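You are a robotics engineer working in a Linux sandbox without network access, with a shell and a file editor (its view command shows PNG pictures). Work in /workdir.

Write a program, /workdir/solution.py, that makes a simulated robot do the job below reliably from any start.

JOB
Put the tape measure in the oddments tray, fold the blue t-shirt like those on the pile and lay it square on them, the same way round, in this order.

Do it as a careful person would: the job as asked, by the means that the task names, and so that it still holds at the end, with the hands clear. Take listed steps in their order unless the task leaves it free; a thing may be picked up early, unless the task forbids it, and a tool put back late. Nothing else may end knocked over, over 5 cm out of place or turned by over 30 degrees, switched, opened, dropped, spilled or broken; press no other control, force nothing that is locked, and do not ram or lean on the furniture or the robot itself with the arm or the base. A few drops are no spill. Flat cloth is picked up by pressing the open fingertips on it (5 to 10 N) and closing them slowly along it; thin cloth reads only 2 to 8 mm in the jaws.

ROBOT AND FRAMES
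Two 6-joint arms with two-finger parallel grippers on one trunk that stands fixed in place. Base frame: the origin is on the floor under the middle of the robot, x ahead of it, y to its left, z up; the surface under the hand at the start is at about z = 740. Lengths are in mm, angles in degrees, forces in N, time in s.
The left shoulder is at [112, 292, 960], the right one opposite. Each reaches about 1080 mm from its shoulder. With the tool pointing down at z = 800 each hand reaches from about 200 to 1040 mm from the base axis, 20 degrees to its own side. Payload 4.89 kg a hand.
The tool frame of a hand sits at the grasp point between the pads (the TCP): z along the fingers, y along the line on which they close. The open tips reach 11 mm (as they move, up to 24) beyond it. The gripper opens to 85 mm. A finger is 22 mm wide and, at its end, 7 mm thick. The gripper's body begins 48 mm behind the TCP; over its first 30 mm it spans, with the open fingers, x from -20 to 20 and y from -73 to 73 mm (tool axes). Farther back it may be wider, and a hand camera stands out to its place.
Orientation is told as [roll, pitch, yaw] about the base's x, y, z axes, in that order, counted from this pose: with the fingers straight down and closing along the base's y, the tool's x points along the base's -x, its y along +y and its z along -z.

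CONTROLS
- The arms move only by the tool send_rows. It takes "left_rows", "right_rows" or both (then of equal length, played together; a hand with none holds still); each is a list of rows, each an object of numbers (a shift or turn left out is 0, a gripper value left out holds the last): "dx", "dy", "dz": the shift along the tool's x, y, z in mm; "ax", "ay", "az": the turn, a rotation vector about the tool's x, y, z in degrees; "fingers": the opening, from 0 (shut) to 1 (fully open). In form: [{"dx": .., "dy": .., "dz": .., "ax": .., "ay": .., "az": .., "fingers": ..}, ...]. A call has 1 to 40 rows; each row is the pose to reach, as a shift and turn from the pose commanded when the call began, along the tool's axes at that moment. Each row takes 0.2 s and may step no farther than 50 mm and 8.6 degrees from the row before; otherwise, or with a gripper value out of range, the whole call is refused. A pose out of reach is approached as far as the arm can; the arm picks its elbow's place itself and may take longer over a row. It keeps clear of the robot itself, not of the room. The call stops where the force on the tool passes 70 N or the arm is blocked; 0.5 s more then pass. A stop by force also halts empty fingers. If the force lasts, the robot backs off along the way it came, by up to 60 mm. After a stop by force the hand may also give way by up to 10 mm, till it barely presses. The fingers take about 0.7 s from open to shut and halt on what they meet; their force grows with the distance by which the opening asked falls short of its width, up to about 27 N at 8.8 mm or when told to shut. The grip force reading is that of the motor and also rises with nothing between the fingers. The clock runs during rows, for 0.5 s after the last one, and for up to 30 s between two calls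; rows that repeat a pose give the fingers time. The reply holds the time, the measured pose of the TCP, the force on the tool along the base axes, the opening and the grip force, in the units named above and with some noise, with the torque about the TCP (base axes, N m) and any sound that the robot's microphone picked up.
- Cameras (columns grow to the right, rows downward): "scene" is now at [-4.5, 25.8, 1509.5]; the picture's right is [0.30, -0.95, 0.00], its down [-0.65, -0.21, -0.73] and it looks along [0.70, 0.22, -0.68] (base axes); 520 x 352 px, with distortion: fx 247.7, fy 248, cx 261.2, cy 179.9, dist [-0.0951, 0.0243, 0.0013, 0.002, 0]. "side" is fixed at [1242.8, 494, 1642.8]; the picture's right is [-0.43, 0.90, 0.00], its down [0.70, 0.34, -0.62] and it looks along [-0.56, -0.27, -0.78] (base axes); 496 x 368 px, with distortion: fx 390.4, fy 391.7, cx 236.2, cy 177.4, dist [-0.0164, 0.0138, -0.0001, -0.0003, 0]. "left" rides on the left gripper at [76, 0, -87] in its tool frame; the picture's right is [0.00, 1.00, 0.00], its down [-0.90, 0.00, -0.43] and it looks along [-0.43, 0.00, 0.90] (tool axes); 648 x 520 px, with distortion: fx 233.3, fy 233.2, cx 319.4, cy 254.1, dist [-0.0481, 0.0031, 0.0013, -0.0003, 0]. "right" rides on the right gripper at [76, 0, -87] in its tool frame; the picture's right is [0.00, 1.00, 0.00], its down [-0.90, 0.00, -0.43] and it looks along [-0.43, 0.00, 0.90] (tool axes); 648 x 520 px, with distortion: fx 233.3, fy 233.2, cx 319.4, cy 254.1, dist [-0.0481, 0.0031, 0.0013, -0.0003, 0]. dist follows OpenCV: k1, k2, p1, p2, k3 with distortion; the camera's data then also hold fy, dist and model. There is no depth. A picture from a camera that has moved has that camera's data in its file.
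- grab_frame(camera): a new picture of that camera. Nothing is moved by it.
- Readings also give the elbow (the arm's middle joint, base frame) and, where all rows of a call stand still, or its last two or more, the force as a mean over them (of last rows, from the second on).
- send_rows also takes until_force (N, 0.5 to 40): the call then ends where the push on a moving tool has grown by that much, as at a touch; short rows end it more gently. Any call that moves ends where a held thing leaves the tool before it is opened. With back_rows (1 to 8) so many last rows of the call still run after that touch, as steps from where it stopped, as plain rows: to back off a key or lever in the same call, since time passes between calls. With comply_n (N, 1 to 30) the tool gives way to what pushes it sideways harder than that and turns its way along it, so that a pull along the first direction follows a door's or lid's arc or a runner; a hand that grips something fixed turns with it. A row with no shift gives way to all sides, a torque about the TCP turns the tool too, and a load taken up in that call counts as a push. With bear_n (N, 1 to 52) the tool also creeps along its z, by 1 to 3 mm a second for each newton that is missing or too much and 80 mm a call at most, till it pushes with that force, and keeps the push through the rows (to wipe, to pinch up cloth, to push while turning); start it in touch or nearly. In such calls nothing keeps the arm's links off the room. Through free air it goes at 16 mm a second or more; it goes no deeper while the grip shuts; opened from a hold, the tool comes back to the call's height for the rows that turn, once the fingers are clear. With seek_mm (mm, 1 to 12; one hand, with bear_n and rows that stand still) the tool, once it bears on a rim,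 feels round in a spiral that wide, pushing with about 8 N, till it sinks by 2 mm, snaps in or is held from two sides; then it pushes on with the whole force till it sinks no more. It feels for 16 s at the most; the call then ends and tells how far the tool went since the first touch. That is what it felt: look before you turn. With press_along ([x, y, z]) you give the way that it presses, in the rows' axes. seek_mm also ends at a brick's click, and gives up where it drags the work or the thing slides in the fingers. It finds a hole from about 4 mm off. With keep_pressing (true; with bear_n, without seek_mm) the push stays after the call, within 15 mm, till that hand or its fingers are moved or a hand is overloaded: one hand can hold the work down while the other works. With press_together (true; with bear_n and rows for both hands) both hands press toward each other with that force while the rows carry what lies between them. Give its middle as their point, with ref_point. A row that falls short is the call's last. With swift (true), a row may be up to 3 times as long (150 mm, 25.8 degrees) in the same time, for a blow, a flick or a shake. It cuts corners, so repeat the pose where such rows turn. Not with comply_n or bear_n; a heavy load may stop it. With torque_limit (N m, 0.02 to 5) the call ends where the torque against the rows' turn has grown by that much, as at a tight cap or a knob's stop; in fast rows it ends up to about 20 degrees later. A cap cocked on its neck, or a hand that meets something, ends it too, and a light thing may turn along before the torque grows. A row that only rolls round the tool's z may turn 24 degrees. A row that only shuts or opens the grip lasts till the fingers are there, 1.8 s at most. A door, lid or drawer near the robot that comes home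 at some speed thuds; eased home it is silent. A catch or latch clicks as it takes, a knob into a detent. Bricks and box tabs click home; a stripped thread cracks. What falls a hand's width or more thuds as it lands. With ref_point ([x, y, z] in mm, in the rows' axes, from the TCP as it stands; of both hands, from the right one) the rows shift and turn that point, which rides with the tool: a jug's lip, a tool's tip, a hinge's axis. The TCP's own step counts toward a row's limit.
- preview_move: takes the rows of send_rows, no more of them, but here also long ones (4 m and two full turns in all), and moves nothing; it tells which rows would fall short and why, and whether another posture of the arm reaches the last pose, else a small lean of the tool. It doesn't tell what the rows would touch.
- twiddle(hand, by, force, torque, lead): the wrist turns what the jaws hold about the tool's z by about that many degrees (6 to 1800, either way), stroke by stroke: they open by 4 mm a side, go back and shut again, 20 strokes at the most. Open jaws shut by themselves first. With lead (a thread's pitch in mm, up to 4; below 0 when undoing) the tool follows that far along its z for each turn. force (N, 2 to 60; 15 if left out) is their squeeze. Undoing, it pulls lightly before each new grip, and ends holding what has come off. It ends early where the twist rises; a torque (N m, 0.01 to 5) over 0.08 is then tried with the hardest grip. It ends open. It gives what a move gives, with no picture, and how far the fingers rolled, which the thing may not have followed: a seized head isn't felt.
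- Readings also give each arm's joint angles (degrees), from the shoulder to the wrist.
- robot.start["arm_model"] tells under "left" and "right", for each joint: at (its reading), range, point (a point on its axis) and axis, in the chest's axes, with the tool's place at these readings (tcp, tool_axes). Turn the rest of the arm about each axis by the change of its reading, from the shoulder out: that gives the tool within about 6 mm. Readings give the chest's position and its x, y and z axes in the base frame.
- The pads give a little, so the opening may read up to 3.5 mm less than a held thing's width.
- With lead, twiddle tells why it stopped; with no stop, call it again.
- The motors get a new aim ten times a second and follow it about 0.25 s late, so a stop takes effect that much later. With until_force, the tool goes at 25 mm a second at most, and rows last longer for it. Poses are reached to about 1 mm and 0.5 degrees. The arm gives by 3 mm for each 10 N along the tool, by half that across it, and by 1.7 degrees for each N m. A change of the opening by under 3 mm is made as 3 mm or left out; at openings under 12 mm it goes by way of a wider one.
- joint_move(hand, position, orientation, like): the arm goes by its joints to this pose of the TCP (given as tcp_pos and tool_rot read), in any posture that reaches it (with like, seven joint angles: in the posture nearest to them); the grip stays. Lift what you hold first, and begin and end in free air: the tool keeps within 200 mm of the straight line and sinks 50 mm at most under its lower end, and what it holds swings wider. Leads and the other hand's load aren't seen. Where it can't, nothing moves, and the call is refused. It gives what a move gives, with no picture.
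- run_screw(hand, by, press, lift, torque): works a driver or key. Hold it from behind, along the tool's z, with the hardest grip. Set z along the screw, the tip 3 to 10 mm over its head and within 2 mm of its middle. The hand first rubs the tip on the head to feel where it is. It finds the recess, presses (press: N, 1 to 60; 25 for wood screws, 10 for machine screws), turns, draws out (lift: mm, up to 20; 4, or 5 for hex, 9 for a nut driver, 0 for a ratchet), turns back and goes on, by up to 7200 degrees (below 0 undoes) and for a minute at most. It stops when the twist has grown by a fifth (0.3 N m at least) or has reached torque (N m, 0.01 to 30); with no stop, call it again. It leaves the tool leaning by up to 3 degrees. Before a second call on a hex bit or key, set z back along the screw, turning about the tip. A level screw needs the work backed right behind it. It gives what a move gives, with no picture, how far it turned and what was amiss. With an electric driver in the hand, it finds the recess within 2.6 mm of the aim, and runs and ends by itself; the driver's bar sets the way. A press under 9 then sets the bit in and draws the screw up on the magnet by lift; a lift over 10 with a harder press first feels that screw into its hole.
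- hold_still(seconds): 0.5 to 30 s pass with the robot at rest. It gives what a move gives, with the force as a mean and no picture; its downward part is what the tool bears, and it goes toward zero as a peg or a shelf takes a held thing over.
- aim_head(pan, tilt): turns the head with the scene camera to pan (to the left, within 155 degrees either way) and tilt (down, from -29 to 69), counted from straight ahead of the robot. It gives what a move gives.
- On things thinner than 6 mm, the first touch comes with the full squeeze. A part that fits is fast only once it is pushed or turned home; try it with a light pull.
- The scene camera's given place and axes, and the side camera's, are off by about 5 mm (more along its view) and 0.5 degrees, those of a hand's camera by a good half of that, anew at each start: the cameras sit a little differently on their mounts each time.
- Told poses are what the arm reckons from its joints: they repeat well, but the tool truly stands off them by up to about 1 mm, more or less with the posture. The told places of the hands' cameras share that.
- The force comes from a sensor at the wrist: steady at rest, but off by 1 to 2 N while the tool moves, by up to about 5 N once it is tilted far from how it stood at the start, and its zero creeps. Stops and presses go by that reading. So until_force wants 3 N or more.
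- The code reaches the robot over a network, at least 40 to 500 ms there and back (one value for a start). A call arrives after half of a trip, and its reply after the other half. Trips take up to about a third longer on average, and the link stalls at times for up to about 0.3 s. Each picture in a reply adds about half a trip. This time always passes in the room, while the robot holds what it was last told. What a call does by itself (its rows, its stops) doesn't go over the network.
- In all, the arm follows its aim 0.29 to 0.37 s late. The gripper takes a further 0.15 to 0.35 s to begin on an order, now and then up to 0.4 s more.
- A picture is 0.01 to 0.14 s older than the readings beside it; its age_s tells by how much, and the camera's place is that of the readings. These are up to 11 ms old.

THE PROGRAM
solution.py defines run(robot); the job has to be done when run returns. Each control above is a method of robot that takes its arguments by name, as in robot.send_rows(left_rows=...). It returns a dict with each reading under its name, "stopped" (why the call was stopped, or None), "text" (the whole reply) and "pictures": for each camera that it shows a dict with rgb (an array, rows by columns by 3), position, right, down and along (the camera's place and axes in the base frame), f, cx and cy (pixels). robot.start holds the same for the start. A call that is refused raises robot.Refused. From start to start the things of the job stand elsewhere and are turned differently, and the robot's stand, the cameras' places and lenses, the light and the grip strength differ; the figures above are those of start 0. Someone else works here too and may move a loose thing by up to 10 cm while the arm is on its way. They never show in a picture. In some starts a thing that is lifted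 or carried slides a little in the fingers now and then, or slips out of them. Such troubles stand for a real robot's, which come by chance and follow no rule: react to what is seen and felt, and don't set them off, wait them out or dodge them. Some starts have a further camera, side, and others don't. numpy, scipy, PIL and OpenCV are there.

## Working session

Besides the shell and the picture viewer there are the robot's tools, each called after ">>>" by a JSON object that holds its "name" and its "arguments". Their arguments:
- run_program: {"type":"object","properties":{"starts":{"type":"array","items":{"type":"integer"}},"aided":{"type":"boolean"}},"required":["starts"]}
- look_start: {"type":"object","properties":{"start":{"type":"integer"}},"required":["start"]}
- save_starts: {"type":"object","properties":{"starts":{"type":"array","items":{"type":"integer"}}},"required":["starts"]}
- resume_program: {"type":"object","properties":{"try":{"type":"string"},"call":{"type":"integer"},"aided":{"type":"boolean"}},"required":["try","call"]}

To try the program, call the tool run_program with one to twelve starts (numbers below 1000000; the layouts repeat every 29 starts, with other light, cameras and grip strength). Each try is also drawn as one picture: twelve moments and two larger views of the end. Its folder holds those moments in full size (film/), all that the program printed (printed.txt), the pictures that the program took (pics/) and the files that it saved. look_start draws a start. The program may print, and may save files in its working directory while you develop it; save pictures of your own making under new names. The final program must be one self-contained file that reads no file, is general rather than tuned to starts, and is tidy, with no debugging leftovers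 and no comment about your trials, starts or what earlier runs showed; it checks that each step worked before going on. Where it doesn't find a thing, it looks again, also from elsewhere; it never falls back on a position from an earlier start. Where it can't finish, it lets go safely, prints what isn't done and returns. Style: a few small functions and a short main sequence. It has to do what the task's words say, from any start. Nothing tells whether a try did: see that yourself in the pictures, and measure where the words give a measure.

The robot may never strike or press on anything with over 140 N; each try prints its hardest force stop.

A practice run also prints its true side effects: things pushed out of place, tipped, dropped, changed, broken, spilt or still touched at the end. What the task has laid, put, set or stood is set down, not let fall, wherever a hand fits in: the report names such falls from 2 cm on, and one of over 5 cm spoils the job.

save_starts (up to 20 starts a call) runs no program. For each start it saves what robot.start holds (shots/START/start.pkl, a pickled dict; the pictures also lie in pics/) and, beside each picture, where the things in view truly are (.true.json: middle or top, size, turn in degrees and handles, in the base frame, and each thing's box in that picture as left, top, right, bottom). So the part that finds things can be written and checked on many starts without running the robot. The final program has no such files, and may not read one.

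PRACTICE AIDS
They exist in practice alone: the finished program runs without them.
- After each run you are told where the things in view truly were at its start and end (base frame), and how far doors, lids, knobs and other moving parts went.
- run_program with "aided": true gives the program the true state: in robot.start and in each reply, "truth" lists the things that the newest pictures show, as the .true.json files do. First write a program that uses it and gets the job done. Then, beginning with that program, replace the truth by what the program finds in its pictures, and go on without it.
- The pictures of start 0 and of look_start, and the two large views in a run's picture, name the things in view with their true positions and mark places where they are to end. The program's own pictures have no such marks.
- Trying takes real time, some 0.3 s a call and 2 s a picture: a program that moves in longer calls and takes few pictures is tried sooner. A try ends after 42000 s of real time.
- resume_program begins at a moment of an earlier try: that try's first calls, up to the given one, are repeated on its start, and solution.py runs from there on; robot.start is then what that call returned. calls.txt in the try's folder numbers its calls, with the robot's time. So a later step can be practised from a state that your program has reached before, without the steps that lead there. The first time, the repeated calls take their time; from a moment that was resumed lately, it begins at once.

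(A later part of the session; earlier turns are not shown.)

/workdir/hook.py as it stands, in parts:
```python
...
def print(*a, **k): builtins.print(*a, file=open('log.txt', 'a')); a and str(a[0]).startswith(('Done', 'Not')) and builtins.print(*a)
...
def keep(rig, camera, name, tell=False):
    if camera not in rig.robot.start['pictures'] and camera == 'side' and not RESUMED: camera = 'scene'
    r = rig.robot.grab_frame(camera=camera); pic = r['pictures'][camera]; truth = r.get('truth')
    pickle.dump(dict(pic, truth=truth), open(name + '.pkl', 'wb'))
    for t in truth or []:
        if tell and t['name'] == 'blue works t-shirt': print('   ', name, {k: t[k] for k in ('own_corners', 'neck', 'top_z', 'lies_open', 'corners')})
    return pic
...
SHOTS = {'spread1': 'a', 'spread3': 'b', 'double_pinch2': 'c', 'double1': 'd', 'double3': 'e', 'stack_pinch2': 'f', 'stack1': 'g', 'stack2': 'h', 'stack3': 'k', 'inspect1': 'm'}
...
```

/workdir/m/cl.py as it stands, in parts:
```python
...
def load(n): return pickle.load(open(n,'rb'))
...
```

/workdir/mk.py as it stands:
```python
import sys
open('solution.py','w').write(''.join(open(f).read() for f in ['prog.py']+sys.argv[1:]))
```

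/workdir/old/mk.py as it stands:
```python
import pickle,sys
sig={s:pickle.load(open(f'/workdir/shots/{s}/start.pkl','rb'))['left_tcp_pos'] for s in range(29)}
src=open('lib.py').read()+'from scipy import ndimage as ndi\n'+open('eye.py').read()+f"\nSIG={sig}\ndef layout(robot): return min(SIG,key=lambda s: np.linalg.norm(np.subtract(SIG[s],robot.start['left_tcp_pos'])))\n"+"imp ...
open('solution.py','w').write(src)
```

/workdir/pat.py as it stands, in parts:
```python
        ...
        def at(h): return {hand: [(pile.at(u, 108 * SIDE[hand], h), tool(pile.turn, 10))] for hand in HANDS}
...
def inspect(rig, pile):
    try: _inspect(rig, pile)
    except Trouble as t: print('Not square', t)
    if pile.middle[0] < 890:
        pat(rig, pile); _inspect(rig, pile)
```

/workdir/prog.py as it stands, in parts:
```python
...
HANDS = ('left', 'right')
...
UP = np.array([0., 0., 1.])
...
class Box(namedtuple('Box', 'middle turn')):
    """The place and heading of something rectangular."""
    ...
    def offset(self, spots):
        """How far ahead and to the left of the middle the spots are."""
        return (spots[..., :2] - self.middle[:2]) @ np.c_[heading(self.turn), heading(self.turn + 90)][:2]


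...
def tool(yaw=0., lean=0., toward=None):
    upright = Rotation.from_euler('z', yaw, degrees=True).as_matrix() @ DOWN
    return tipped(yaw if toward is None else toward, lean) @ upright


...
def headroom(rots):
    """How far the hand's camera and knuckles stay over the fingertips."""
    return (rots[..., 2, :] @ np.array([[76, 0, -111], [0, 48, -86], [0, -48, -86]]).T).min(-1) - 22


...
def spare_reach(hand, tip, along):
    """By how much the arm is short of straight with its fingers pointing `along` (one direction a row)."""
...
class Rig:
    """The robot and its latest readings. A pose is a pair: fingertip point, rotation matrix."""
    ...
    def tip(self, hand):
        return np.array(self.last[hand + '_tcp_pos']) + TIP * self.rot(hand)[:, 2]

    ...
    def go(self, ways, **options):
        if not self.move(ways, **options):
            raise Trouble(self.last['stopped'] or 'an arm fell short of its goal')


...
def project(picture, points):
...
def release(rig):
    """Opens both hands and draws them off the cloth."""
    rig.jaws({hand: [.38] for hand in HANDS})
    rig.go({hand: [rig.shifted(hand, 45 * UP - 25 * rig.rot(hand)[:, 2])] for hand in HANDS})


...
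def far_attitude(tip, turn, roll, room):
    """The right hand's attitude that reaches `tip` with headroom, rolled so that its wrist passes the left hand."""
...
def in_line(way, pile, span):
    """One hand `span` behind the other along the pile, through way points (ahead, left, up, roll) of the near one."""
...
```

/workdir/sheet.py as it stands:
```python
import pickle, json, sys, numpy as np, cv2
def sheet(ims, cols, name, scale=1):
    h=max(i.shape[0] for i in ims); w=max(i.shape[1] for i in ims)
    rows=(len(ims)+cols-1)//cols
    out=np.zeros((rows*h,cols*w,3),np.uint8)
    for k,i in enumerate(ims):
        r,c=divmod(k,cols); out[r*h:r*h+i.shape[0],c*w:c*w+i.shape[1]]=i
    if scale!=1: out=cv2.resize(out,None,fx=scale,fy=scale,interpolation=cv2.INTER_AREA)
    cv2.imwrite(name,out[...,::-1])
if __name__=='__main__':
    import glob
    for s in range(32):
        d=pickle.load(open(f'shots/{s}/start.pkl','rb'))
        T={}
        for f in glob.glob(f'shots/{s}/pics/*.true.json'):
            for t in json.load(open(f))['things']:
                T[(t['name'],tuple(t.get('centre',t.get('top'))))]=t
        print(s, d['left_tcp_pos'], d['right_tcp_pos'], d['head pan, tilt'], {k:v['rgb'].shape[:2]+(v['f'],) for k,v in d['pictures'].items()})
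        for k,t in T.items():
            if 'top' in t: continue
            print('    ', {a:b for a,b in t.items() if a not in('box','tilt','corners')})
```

View /workdir/v/t.png

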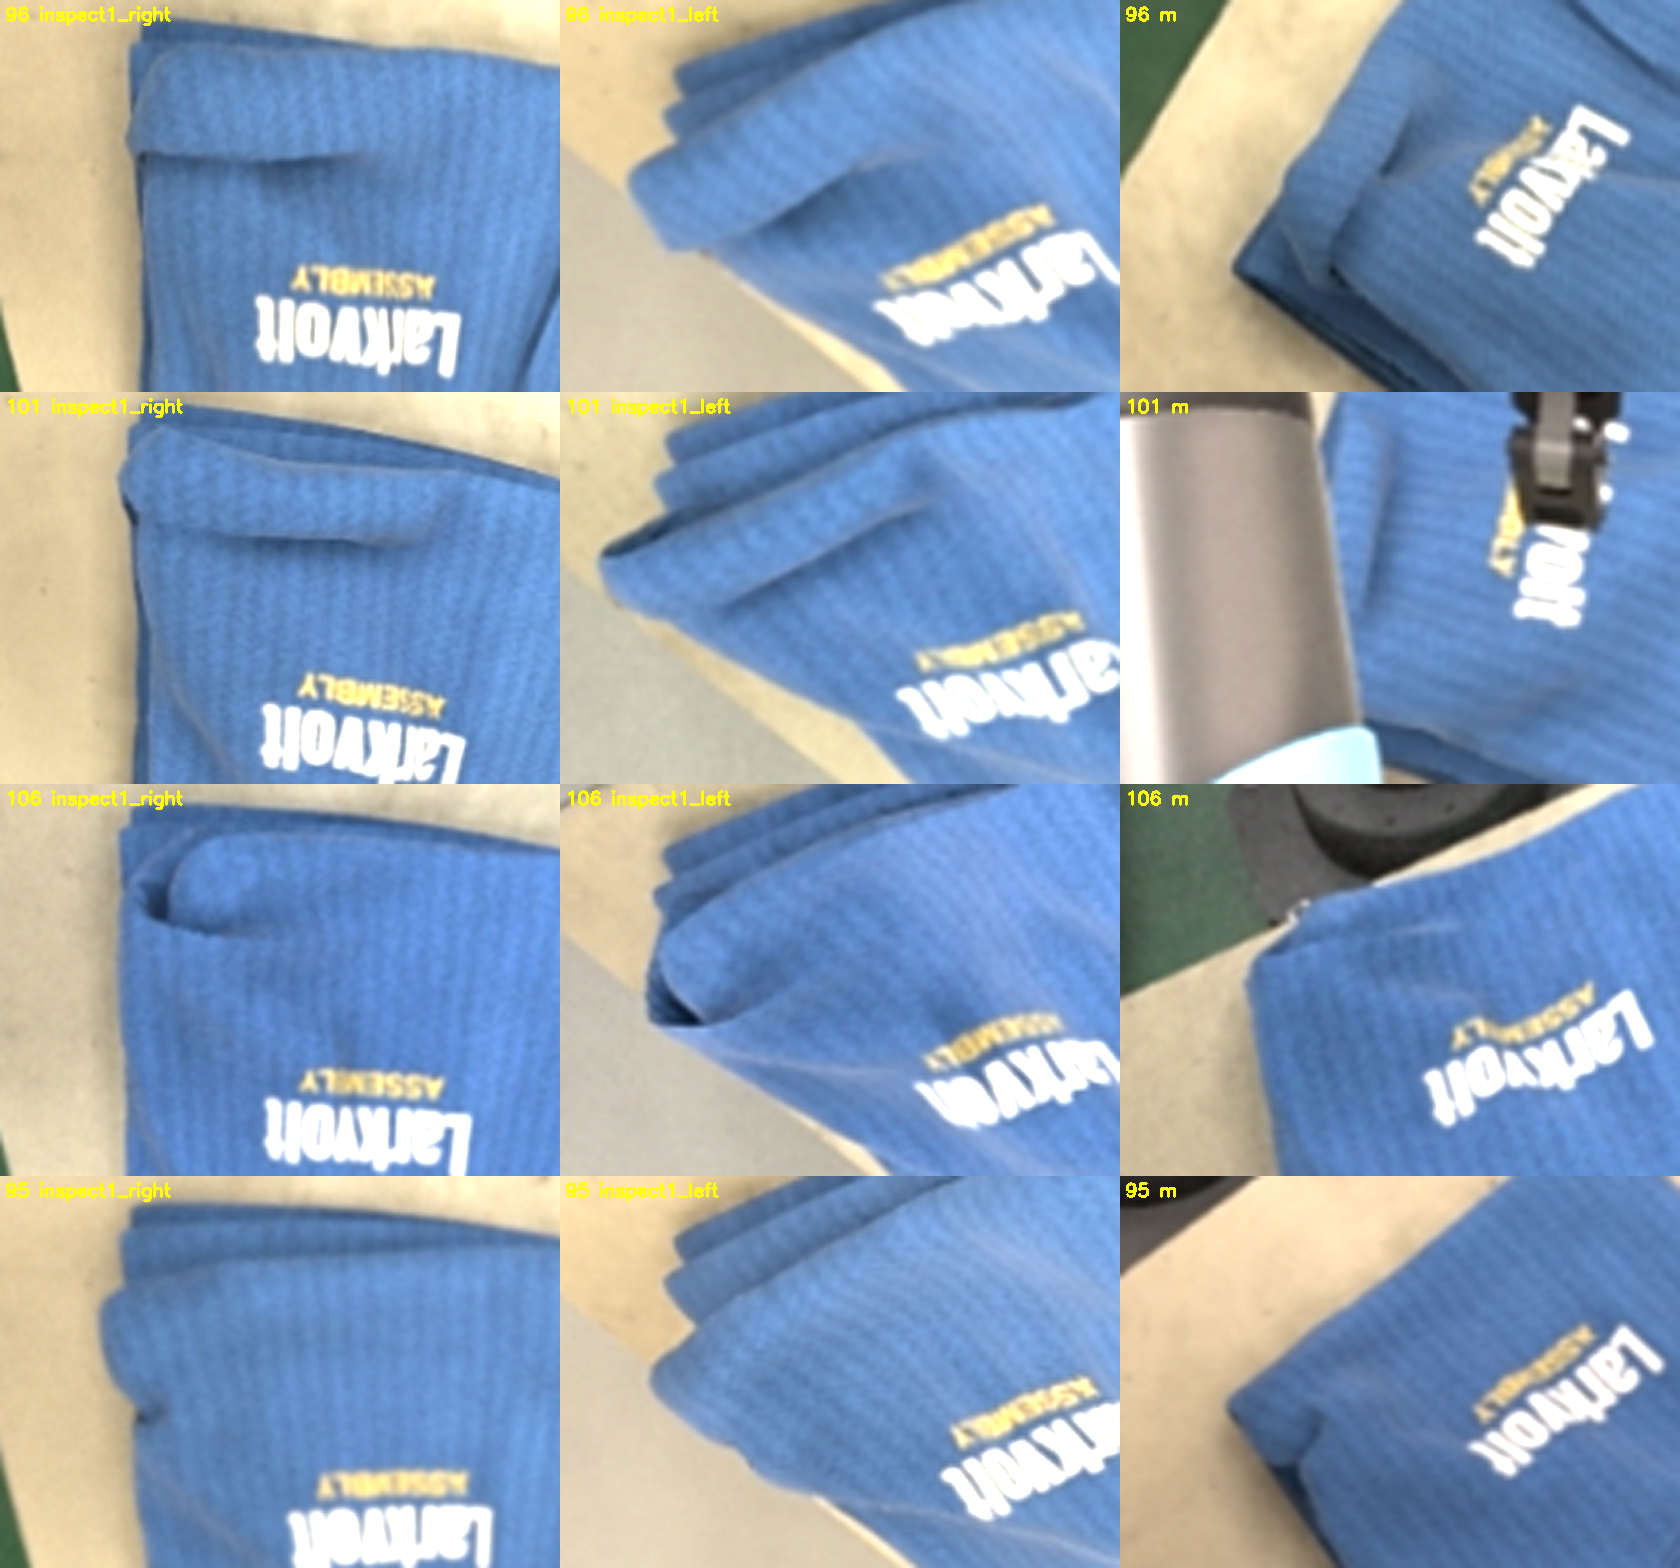

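```bash
cd /workdir; for s in 96 101 106 95; do grep '#read_scene' runs/013_start$s/log.txt | tail -1 | cut -c1-140; grep -E '^stack1' runs/013_start$s/log.txt | cut -c1-20; grep -n "" runs/013_start$s/calls.txt | tail -32 | head -26 | tr '\n' ' '; echo; done
cat > exp.py <<'E'


RESUMED = True
SHOTS.clear()
def run(robot):
    rig = Rig(robot)
    piles = {697: (868, -48, -6.3), 656: (830, -64, -3), 740: (914, -121, -2), 758: (936, -176, -6)}
    x, y, turn = piles[min(piles, key=lambda k: abs(k - rig.tip('left')[0]))]
    pile = Box(np.array([x, y, 779.]), turn); span = np.linalg.norm(rig.tip('right') - rig.tip('left')); pickle.dump(tuple(pile), open('pile.pkl', 'wb'))
    A = [(-174, 35, 480, 37), (-174, -58, 389, 37), (-174, -152, 298, 30)], [(-167, 0, 148, 20), (-160, 138, 22, 8)]
    B = [(-167, 35, 480, 37), (-167, -58, 389, 37), (-167, -152, 298, 30)], [(-167, 0, 148, 20), (-167, 138, 22, 8)]
    C = [(-155, 35, 480, 37), (-170, -58, 389, 37), (-185, -152, 298, 30)], [(-178, 0, 148, 20), (-163, 138, 22, 8)]
    D = [(-174, 90, 480, 37), (-174, 0, 400, 37), (-174, -190, 310, 30), (-174, -160, 290, 30)], [(-167, 0, 148, 20), (-160, 138, 22, 8)]
    E = [(-185, 35, 480, 37), (-170, -58, 389, 37), (-160, -152, 298, 30)], [(-160, 0, 148, 20), (-163, 138, 22, 8)]
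    for i, (down, back) in enumerate((B, A, C, D, E, A)):
        if i: rig.go(in_line([(-165, 120, 150, 20), (-165, 70, 300, 32), (down[0][0], down[0][1], 510, 37)], pile, span), rest=4)
        else: rig.go(in_line([(down[0][0], down[0][1], 510, 37)], pile, span))
        keep(rig, 'side', 'g%d' % i, True); keep(rig, 'scene', 'gs%d' % i)
        rig.go(in_line(down, pile, span), speed=35)
        keep(rig, 'side', 'h%d' % i, True); keep(rig, 'scene', 'hs%d' % i)
        rig.go(in_line(back, pile, span), speed=35)
        keep(rig, 'side', 'k%d' % i, True); keep(rig, 'scene', 'ks%d' % i); keep(rig, 'left', 'kl%d' % i)
    release(rig); inspect(rig, pile)
E
python3 mk.py hook.py exp.py
```

```text
#read_scene Scene(edge=np.float64(653.0), pile=Box(middle=array([ 927.5, -176.7,  779. ]), turn=-5.194427490234375), tray=Box(middle=array([
stack1 t=176.0  l [7
58:58 128.0 s send_rows 59:59 128.2 s grab_frame 60:60 128.5 s grab_frame 61:61 131.0 s send_rows 62:62 133.5 s send_rows 63:63 140.0 s send_rows 64:64 146.9 s send_rows 65:65 148.6 s send_rows 66:66 148.8 s grab_frame 67:67 150.6 s send_rows 68:68 152.2 s send_rows 69:69 153.9 s send_rows 70:70 155.1 s send_rows 71:71 158.0 s send_rows 72:72 158.2 s grab_frame 73:73 158.5 s grab_frame 74:74 160.9 s send_rows 75:75 163.4 s send_rows 76:76 169.9 s send_rows 77:77 171.5 s send_rows 78:78 176.0 s send_rows 79:79 176.2 s grab_frame 80:80 179.5 s send_rows 81:81 179.7 s grab_frame 82:82 183.5 s send_rows 83:83 183.7 s grab_frame 
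#read_scene Scene(edge=np.float64(597.0), pile=Box(middle=array([865.4, -46.2, 779. ]), turn=-6.340187072753906), tray=Box(middle=array([697
stack1 t=110.2  l [6
48:48 96.7 s send_rows 49:49 99.1 s send_rows 50:50 104.0 s send_rows 51:51 105.6 s send_rows 52:52 105.7 s grab_frame 53:53 110.2 s send_rows 54:54 110.4 s grab_frame 55:55 113.4 s send_rows 56:56 113.6 s grab_frame 57:57 117.2 s send_rows 58:58 117.3 s grab_frame 59:59 118.9 s send_rows 60:60 120.5 s send_rows 61:61 123.4 s send_rows 62:62 123.5 s grab_frame 63:63 123.7 s grab_frame 64:64 124.0 s grab_frame 65:65 127.3 s send_rows 66:66 129.2 s send_rows 67:67 130.8 s send_rows 68:68 132.3 s send_rows 69:69 134.2 s send_rows 70:70 135.8 s send_rows 71:71 137.3 s send_rows 72:72 139.2 s send_rows 73:73 140.8 s send_rows 
#read_scene Scene(edge=np.float64(599.0), pile=Box(middle=array([824.4, -67.1, 779. ]), turn=-3.366455078125), tray=Box(middle=array([697., 
stack1 t=121.7  l [6
49:49 108.6 s send_rows 50:50 110.9 s send_rows 51:51 115.9 s send_rows 52:52 117.4 s send_rows 53:53 117.5 s grab_frame 54:54 121.7 s send_rows 55:55 121.7 s grab_frame 56:56 124.7 s send_rows 57:57 124.7 s grab_frame 58:58 128.3 s send_rows 59:59 128.3 s grab_frame 60:60 129.9 s send_rows 61:61 131.3 s send_rows 62:62 134.0 s send_rows 63:63 134.1 s grab_frame 64:64 134.3 s grab_frame 65:65 134.4 s grab_frame 66:66 137.7 s send_rows 67:67 139.6 s send_rows 68:68 141.0 s send_rows 69:69 142.7 s send_rows 70:70 144.6 s send_rows 71:71 146.1 s send_rows 72:72 147.6 s send_rows 73:73 149.6 s send_rows 74:74 151.1 s send_rows 
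#read_scene Scene(edge=np.float64(603.0), pile=Box(middle=array([ 915. , -123.8,  779. ]), turn=-1.6846847534179688), tray=Box(middle=array(
stack1 t=120.0  l [7
34:34 68.3 s grab_frame 35:35 72.4 s send_rows 36:36 78.8 s send_rows 37:37 85.2 s send_rows 38:38 86.8 s send_rows 39:39 86.9 s grab_frame 40:40 92.8 s send_rows 41:41 92.9 s grab_frame 42:42 97.4 s send_rows 43:43 98.7 s send_rows 44:44 100.3 s send_rows 45:45 100.4 s grab_frame 46:46 104.1 s send_rows 47:47 104.2 s grab_frame 48:48 104.4 s grab_frame 49:49 106.8 s send_rows 50:50 109.1 s send_rows 51:51 113.9 s send_rows 52:52 115.4 s send_rows 53:53 115.6 s grab_frame 54:54 120.0 s send_rows 55:55 120.2 s grab_frame 56:56 123.2 s send_rows 57:57 123.3 s grab_frame 58:58 127.0 s send_rows 59:59 127.1 s grab_frame 
```

```bash
cd /workdir; sed -i 's/piles = {.*/piles = {697: (865.4, -46.2, -6.3), 656: (824.4, -67.1, -3.4), 740: (915, -123.8, -1.7), 758: (927.5, -176.7, -5.2)}/' exp.py; python3 mk.py hook.py exp.py
```

```text
(no output)
```

>>> {"name": "resume_program", "arguments": {"try": "013_start101", "call": 54, "aided": true}}

```text
start 101: the program ran to its end; ended at 188 s after 65 calls; force stops 0; side effects: none; picture: runs/014_start101/film.png
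truly, at the start (base frame, mm): tape measure middle [832.0, -36.0, 790.0], turned -148.0 degrees; oddments tray top [700.0, 740.0, 744.0], turned -90.0 degrees; blue works t-shirt middle [925.0, 337.0, 759.0], its own corners (two of the hem, then the upper outer ends) [[852.0, 619.0, 742.0], [795.0, 151.0, 742.0], [1036.0, 318.0, 775.0], [1038.0, 307.0, 769.0]], the middle of its top edge [686.0, 296.0, 757.0], 34% lying open; oddments tray middle [700.0, 740.0, 752.0], turned -90.0 degrees; folded works t-shirt middle [870.0, -45.0, 769.0], turned -97.0 degrees; folded works t-shirt middle [874.0, -58.0, 749.0], turned -99.0 degrees
truly, at the end (base frame, mm): tape measure middle [702.0, 746.0, 755.0], turned -72.0 degrees; oddments tray top [700.0, 740.0, 744.0], turned -90.0 degrees; blue works t-shirt middle [849.0, -41.0, 791.0], its own corners (two of the hem, then the upper outer ends) [[1019.0, 18.0, 781.0], [967.0, -106.0, 780.0], [869.0, -24.0, 780.0], [927.0, -64.0, 782.0]], the middle of its top edge [1022.0, -74.0, 781.0], 29% lying open; folded works t-shirt middle [871.0, -45.0, 769.0], turned -96.0 degrees; folded works t-shirt middle [874.0, -58.0, 749.0], turned -99.0 degrees
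```

```bash
cd /workdir; cat > zoom.py <<'E'
import pickle,numpy as np,cv2,prog,sys
from sheet import sheet
d=sys.argv[1]; ims=[]; pile=prog.Box(*pickle.load(open(d+'/pile.pkl','rb'))); names=sys.argv[2].split(','); N=int(sys.argv[3])
for n in names:
    for i in range(N):
        p=pickle.load(open(f'{d}/{n}{i}.pkl','rb'))
        c=pile.at(-70,-30,30 if n[0]=='k' else 130); u,v=[float(a) for a in prog.project(p,c)]
        dist=np.linalg.norm(c-p['position']); r=int(p['f']*(230 if n[0]=='k' else 300)/dist)
        im=p['rgb'][::-1,::-1].copy() if n=='kl' else cv2.getRectSubPix(p['rgb'],(2*r,int(1.7*r)),(u,v)); im=cv2.resize(im,(400,340),interpolation=cv2.INTER_CUBIC)
        im=(im.astype(float)*min(1.8,230/np.percentile(im,90))).clip(0,255).astype(np.uint8)
        cv2.putText(im,f'{n}{i}',(5,20),0,.6,(255,255,0),2); ims.append(im)
        t=[t for t in p.get('truth') or [] if t['name']=='blue works t-shirt']
        if t and n=='k':
            t=t[0]; q=lambda P:'%4d,%4d,%2d'%(*pile.offset(np.array(P)),P[2]-779)
            C=sorted(t['corners'],key=lambda P:np.arctan2(*pile.offset(np.array(P))[::-1]))
            print(i,'corners',' | '.join(map(q,C)),'  neck',q(t['neck']),' top',t['top_z']-779,' own',' | '.join(map(q,t['own_corners'])))
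sheet(ims,N,'v/t.png',2000/400/N)
E
python3 zoom.py runs/014_start101 hs,h,ks,k,kl 6; grep -E '^(Not|Done|#insp)' runs/014_start101/log.txt
```

```text
0 corners -170,-117,45 |  140,-128,19 |  141, 139,18 | -184, 142,23   neck  152,  -8, 2  top 62.0  own  141,  80, 1 |  122, -24, 2 |    8,   5, 1 |   54, -10,12
1 corners -161,-127,34 |  134,-139,10 |  145, 139,17 | -175, 142,23   neck  157,  -7, 2  top 63.0  own  145,  83, 2 |  120, -27, 2 |    4,   5, 1 |   60, -11, 8
2 corners -174,-121,36 |  121,-142,14 |  144, 136,14 | -179, 143,23   neck  150, -10, 2  top 51.0  own  141,  80, 2 |  117, -44, 2 |   17,   8, 1 |   51, -11, 8
3 corners -165,-123,45 |  129,-139,15 |  147, 140,14 | -176, 142,23   neck  155,  -7, 2  top 56.0  own  145,  82, 2 |  116, -38, 2 |    5,  59, 1 |   58, -10, 5
4 corners -162,-165,28 |  140,-137, 8 |  143, 142,13 | -178, 143,23   neck  161,  -4, 2  top 48.0  own  144,  84, 2 |  108, -41, 2 |  -14,  24, 1 |   64, -11, 2
5 corners -161,-133,38 |  131,-142,12 |  147, 142,11 | -175, 143,23   neck  157,  -7, 2  top 67.0  own  145,  82, 2 |  107, -47, 1 |    1,  22, 1 |   63, -10, 3
```

View /workdir/v/t.png

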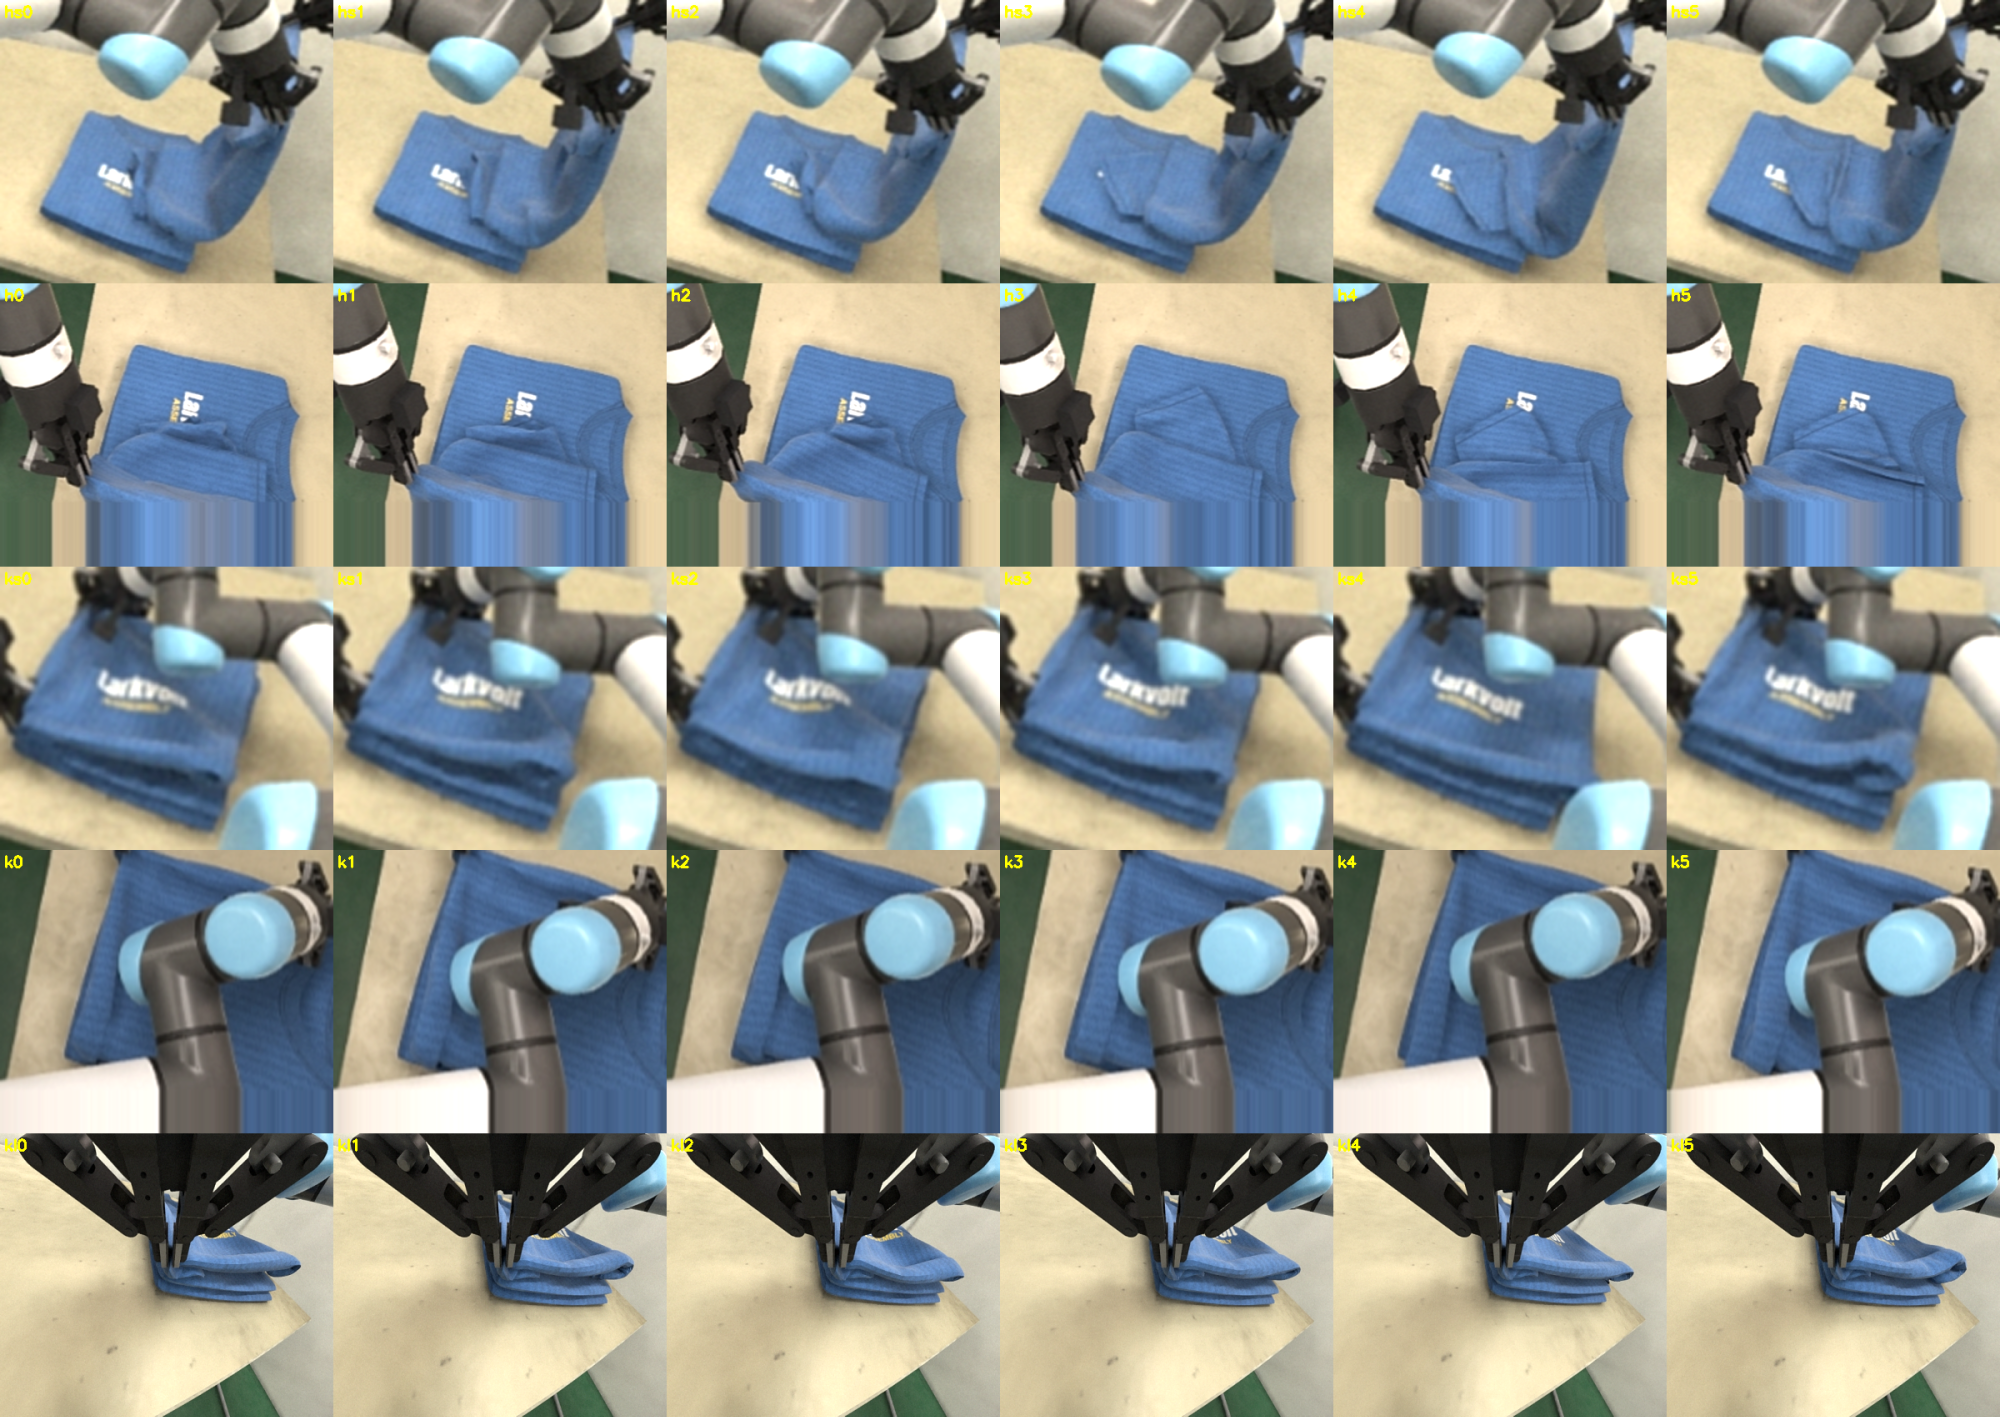

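```bash
cd /workdir; cat > exp.py <<'E'


RESUMED = True
SHOTS.clear()
def in_line(way, pile, span, sag=0):
    ways = {hand: [] for hand in HANDS}
    for ahead, left, up, roll in way:
        for start in ahead - np.arange(0, 60, 4):
            tip = pile.at(start + span, min(left, .91 * left) if up < 200 else left, up - sag * min(1, (up - 22) / 170))
            rot = far_attitude(tip, pile.turn, roll, 35 - up)
            if spare_reach('right', tip, rot[None, :, 2])[0] > 6:
                break
        ways['left'].append((pile.at(start, left, up), tool(pile.turn - 10, 25 + roll / 2.4, pile.turn - 55)))
        ways['right'].append((tip + max(0, 30 - up - headroom(rot)) * UP, rot))
    return ways
def run(robot):
    rig = Rig(robot)
    piles = {697: (865.4, -46.2, -6.3), 656: (824.4, -67.1, -3.4), 740: (915, -123.8, -1.7), 758: (927.5, -176.7, -5.2)}
    x, y, turn = piles[min(piles, key=lambda k: abs(k - rig.tip('left')[0]))]
    pile = Box(np.array([x, y, 779.]), turn); span = np.linalg.norm(rig.tip('right') - rig.tip('left')); pickle.dump(tuple(pile), open('pile.pkl', 'wb'))
    def V(a, b, c, sag): return [(a, 100, 480 + sag / 2, 37), ((a + b) / 2, 5, 405 + sag / 2, 37), (b, -145, 300 + sag / 2, 30)], [((2 * b + c) / 3, 0, 150, 20), (c, 138, 22, 8)], sag
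    for i, (down, back, sag) in enumerate((V(-160, -160, -160, 25), V(-155, -183, -163, 0), V(-150, -172, -162, 25), V(-160, -160, -160, 45), V(-170, -170, -163, 0), V(-155, -172, -162, 12))):
        top = [(down[0][0], down[0][1], 510 + sag / 2, 37)]
        rig.go(in_line([(-165, 120, 150, 20), (-165, 90, 300, 32)] * (i > 0) + top, pile, span - sag ** 2 / 2 / span, sag), rest=4)
        keep(rig, 'side', 'g%d' % i, True); keep(rig, 'scene', 'gs%d' % i)
        rig.go(in_line(down, pile, span - sag ** 2 / 2 / span, sag), speed=35)
        keep(rig, 'side', 'h%d' % i, True); keep(rig, 'scene', 'hs%d' % i)
        rig.go(in_line(back, pile, span, sag), speed=35)
        keep(rig, 'side', 'k%d' % i, True); keep(rig, 'scene', 'ks%d' % i); keep(rig, 'left', 'kl%d' % i)
    release(rig); inspect(rig, pile)
E
python3 mk.py hook.py exp.py
```

```text
(no output)
```

>>> {"name": "resume_program", "arguments": {"try": "013_start101", "call": 54, "aided": true}}

```text
start 101: the program ran to its end; ended at 190 s after 65 calls; force stops 0; side effects: none; picture: runs/015_start101/film.png
truly, at the start (base frame, mm): tape measure middle [832.0, -36.0, 790.0], turned -148.0 degrees; oddments tray top [700.0, 740.0, 744.0], turned -90.0 degrees; blue works t-shirt middle [925.0, 337.0, 759.0], its own corners (two of the hem, then the upper outer ends) [[852.0, 619.0, 742.0], [795.0, 151.0, 742.0], [1036.0, 318.0, 775.0], [1038.0, 307.0, 769.0]], the middle of its top edge [686.0, 296.0, 757.0], 34% lying open; oddments tray middle [700.0, 740.0, 752.0], turned -90.0 degrees; folded works t-shirt middle [870.0, -45.0, 769.0], turned -97.0 degrees; folded works t-shirt middle [874.0, -58.0, 749.0], turned -99.0 degrees
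truly, at the end (base frame, mm): tape measure middle [702.0, 746.0, 755.0], turned -72.0 degrees; oddments tray top [700.0, 740.0, 744.0], turned -90.0 degrees; blue works t-shirt middle [842.0, -27.0, 793.0], its own corners (two of the hem, then the upper outer ends) [[1012.0, 19.0, 781.0], [960.0, -80.0, 781.0], [874.0, 36.0, 780.0], [917.0, -62.0, 786.0]], the middle of its top edge [1010.0, -75.0, 781.0], 26% lying open; folded works t-shirt middle [871.0, -45.0, 769.0], turned -96.0 degrees; folded works t-shirt middle [874.0, -58.0, 749.0], turned -99.0 degrees
```

```bash
cd /workdir; python3 zoom.py runs/015_start101 hs,h,ks,k,kl 6; grep -E '^(Not|Done|#insp|    g)' runs/015_start101/log.txt
```

```text
0 corners -154,-101,39 |  130,-118,11 |  148, 139,19 | -177, 142,23   neck  153,  -8, 2  top 80.0  own  147,  81, 2 |  104,  10, 2 |  -19,  62, 2 |   52,  -7,12
1 corners -163, -95,42 |  119,-131,12 |  144, 138,16 | -178, 143,24   neck  148, -10, 2  top 66.0  own  143,  81, 2 |  111, -11, 2 |   11,  69, 1 |   46,  -6, 8
2 corners -160,-109,42 |  142, -88, 2 |  144, 138,13 | -177, 142,21   neck  140,  -8, 3  top 69.0  own  142,  82, 2 |   93,   1, 2 |  -14,  81, 1 |   46,  -6,13
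3 corners -149,-111,34 |  136, -87, 2 |  147, 140,12 | -173, 144,24   neck  139,  -7, 2  top 69.0  own  144,  82, 2 |   71,   6, 2 |  -56,  85, 1 |   53,  -4,13
4 corners -161,-104,30 |  126,-129,11 |  141, 142,10 | -178, 143,23   neck  150,  -7, 2  top 67.0  own  139,  85, 2 |  110, -14, 2 |    2,  84, 1 |   53,  -8, 6
5 corners -166,-110,45 |  114,-129,11 |  141, 141, 8 | -178, 142,22   neck  144,  -8, 2  top 67.0  own  138,  82, 2 |   97, -23, 2 |    0,  82, 1 |   52,  -9, 7
    g0 {'own_corners': [[1023.0, 53.0, 1218.0], [989.0, 66.0, 907.0], [854.0, 28.0, 806.0], [934.0, 70.0, 1130.0]], 'neck': [1030.0, 34.0, 1141.0], 'top_z': 1316.0, 'lies_open': 0.07, 'corners': [[1051.0, 18.0, 1216.0], [1027.0, 52.0, 1274.0], [723.0, 109.0, 1242.0], [704.0, -11.0, 940.0]]}
    g1 {'own_corners': [[1036.0, 49.0, 1235.0], [1018.0, 65.0, 922.0], [893.0, 24.0, 815.0], [956.0, 75.0, 1139.0]], 'neck': [1046.0, 20.0, 1157.0], 'top_z': 1308.0, 'lies_open': 0.07, 'corners': [[1057.0, 3.0, 1234.0], [1017.0, 78.0, 927.0], [708.0, 77.0, 1289.0], [753.0, -11.0, 931.0]]}
    g2 {'own_corners': [[1033.0, 49.0, 1220.0], [993.0, 55.0, 908.0], [864.0, 40.0, 812.0], [946.0, 73.0, 1131.0]], 'neck': [1038.0, 21.0, 1143.0], 'top_z': 1316.0, 'lies_open': 0.07, 'corners': [[1055.0, 4.0, 1218.0], [1036.0, 51.0, 1262.0], [711.0, 74.0, 1300.0], [746.0, -22.0, 945.0]]}
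    g3 {'own_corners': [[1016.0, 60.0, 1206.0], [956.0, 62.0, 899.0], [823.0, 50.0, 812.0], [922.0, 75.0, 1124.0]], 'neck': [1019.0, 32.0, 1131.0], 'top_z': 1326.0, 'lies_open': 0.07, 'corners': [[1045.0, 16.0, 1204.0], [1023.0, 61.0, 1260.0], [712.0, 83.0, 1253.0], [737.0, -16.0, 952.0]]}
    g4 {'own_corners': [[1017.0, 63.0, 1229.0], [995.0, 66.0, 919.0], [877.0, 45.0, 811.0], [938.0, 78.0, 1136.0]], 'neck': [1029.0, 35.0, 1155.0], 'top_z': 1307.0, 'lies_open': 0.07, 'corners': [[1043.0, 18.0, 1231.0], [1047.0, 35.0, 1078.0], [690.0, 77.0, 1287.0], [743.0, -15.0, 931.0]]}
    g5 {'own_corners': [[1031.0, 58.0, 1226.0], [997.0, 57.0, 912.0], [878.0, 40.0, 809.0], [949.0, 77.0, 1135.0]], 'neck': [1040.0, 26.0, 1151.0], 'top_z': 1310.0, 'lies_open': 0.07, 'corners': [[1056.0, 9.0, 1227.0], [1035.0, 56.0, 1264.0], [708.0, 75.0, 1294.0], [752.0, -19.0, 941.0]]}
```

View /workdir/v/t.png

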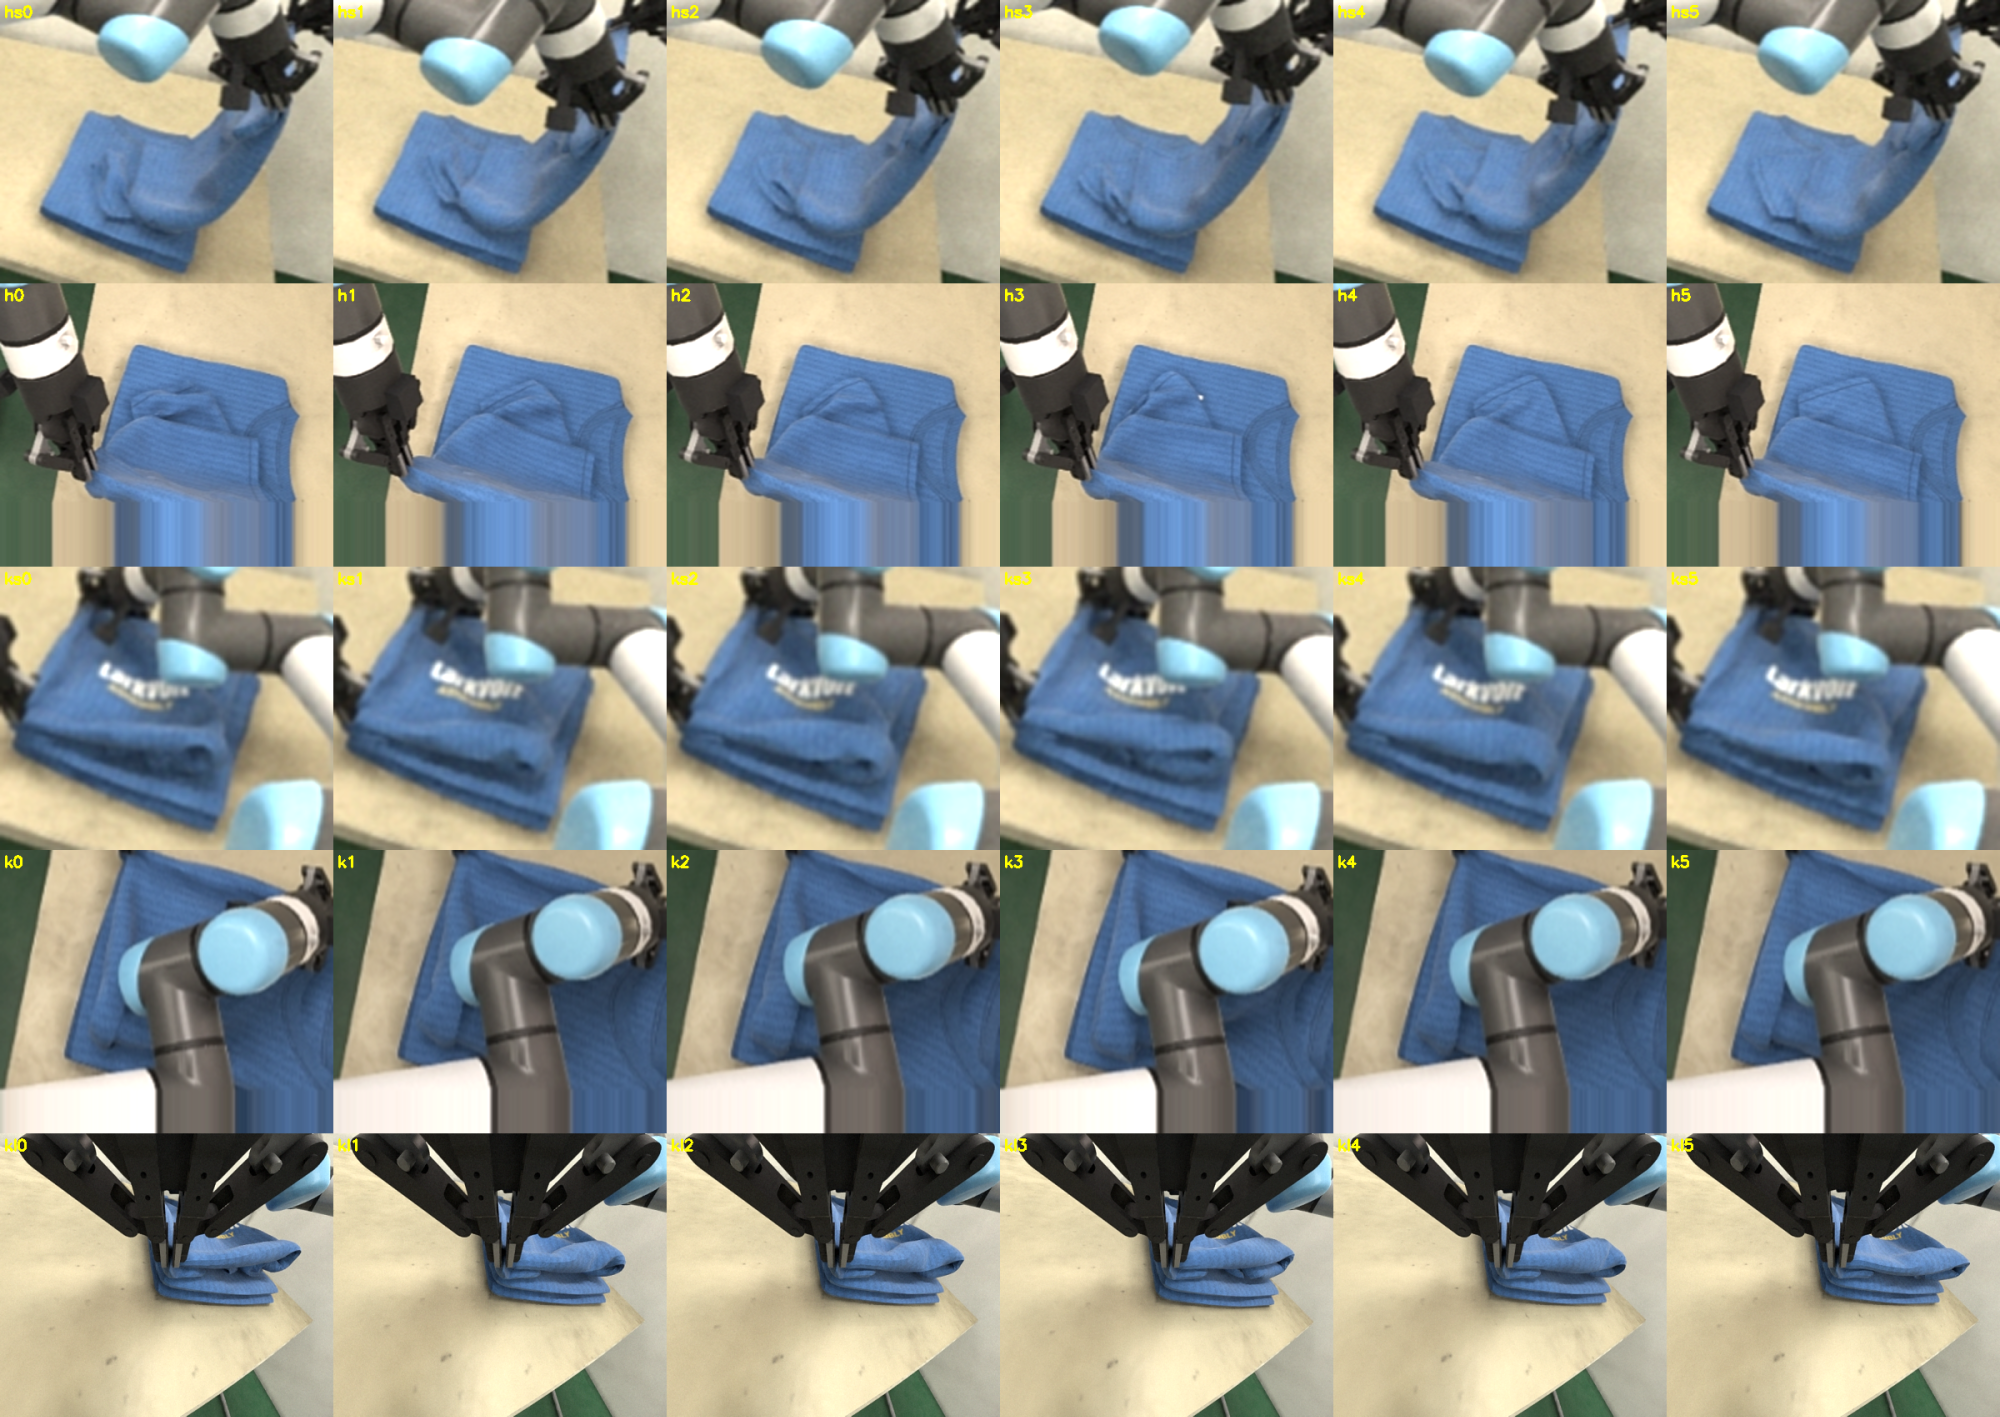

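```bash
cd /workdir; cat > exp.py <<'E'


RESUMED = True
SHOTS.clear()
def in_line(way, pile, span, yaw=0, up_right=0):
    ways = {hand: [] for hand in HANDS}
    for ahead, left, up, roll in way:
        for start in ahead - np.arange(0, 60, 4):
            tip = pile.at(start + span, min(left, .91 * left) + yaw * .4 * (up > 250), up)
            rot = far_attitude(tip, pile.turn, roll, 35 - up)
            if spare_reach('right', tip, rot[None, :, 2])[0] > 6:
                break
        ways['left'].append((pile.at(start, left - yaw * .6 * (up > 250), up), tool(pile.turn - 10, 25 + roll / 2.4, pile.turn - 55) if not (up_right and up > 250) else tool(pile.turn - 10, 30, pile.turn - 10)))
        ways['right'].append((tip + max(0, 30 - up - headroom(rot)) * UP, rot))
    return ways
def run(robot):
    rig = Rig(robot)
    piles = {697: (865.4, -46.2, -6.3), 656: (824.4, -67.1, -3.4), 740: (915, -123.8, -1.7), 758: (927.5, -176.7, -5.2)}
    x, y, turn = piles[min(piles, key=lambda k: abs(k - rig.tip('left')[0]))]
    pile = Box(np.array([x, y, 779.]), turn); span = np.linalg.norm(rig.tip('right') - rig.tip('left')); pickle.dump(tuple(pile), open('pile.pkl', 'wb'))
    def V(a, b, c, shift=0, mid=(0, 148), **k): return [(a, 35 + shift, 480, 37), ((a + b) / 2, -58 + shift, 389, 37), (b, -152 + shift, 298, 30)], [((b + c) / 2, *mid, 20), (c, 138, 22, 8)], k
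    for i, (down, back, k) in enumerate((V(-168, -168, -163, yaw=30), V(-155, -178, -163, -15), V(-168, -168, -163, mid=(-70, 140)), V(-168, -168, -163, mid=(30, 190)), V(-168, -168, -163, up_right=1), V(-174, -174, -160))):
        top = [(down[0][0], down[0][1], 510, 37)]
        rig.go(in_line([(-165, 120, 150, 20), (-165, 70, 300, 32)] * (i > 0) + top, pile, span, **k), rest=4)
        keep(rig, 'side', 'g%d' % i, True); keep(rig, 'scene', 'gs%d' % i)
        rig.go(in_line(down, pile, span, **k), speed=35)
        keep(rig, 'side', 'h%d' % i, True); keep(rig, 'scene', 'hs%d' % i)
        rig.go(in_line(back, pile, span, **k), speed=35)
        keep(rig, 'side', 'k%d' % i, True); keep(rig, 'scene', 'ks%d' % i); keep(rig, 'left', 'kl%d' % i)
    release(rig)
    def look():
        try: inspect(rig, pile)
        except Trouble as t: print('Not', t)
    look()
    for h in (26, 14):
        rot = tool(pile.turn, 30)
        rig.go({'right': [(pile.at(-50, -90, 90), rot)]}, fingers=.5)
        rig.go({'right': [(pile.at(-70, -90, h), rot), (pile.at(-130, -90, h), rot)]}, speed=15)
        rig.go({'right': [(pile.at(-170, -90, h), rot)]}, speed=15); keep(rig, 'scene', 'w%d' % h, True)
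        rig.go({'right': [(pile.at(-200, -90, h + 5), rot), (pile.at(-215, -90, 90), rot)]}, speed=20)
        look()
E
python3 mk.py hook.py exp.py
```

```text
(no output)
```

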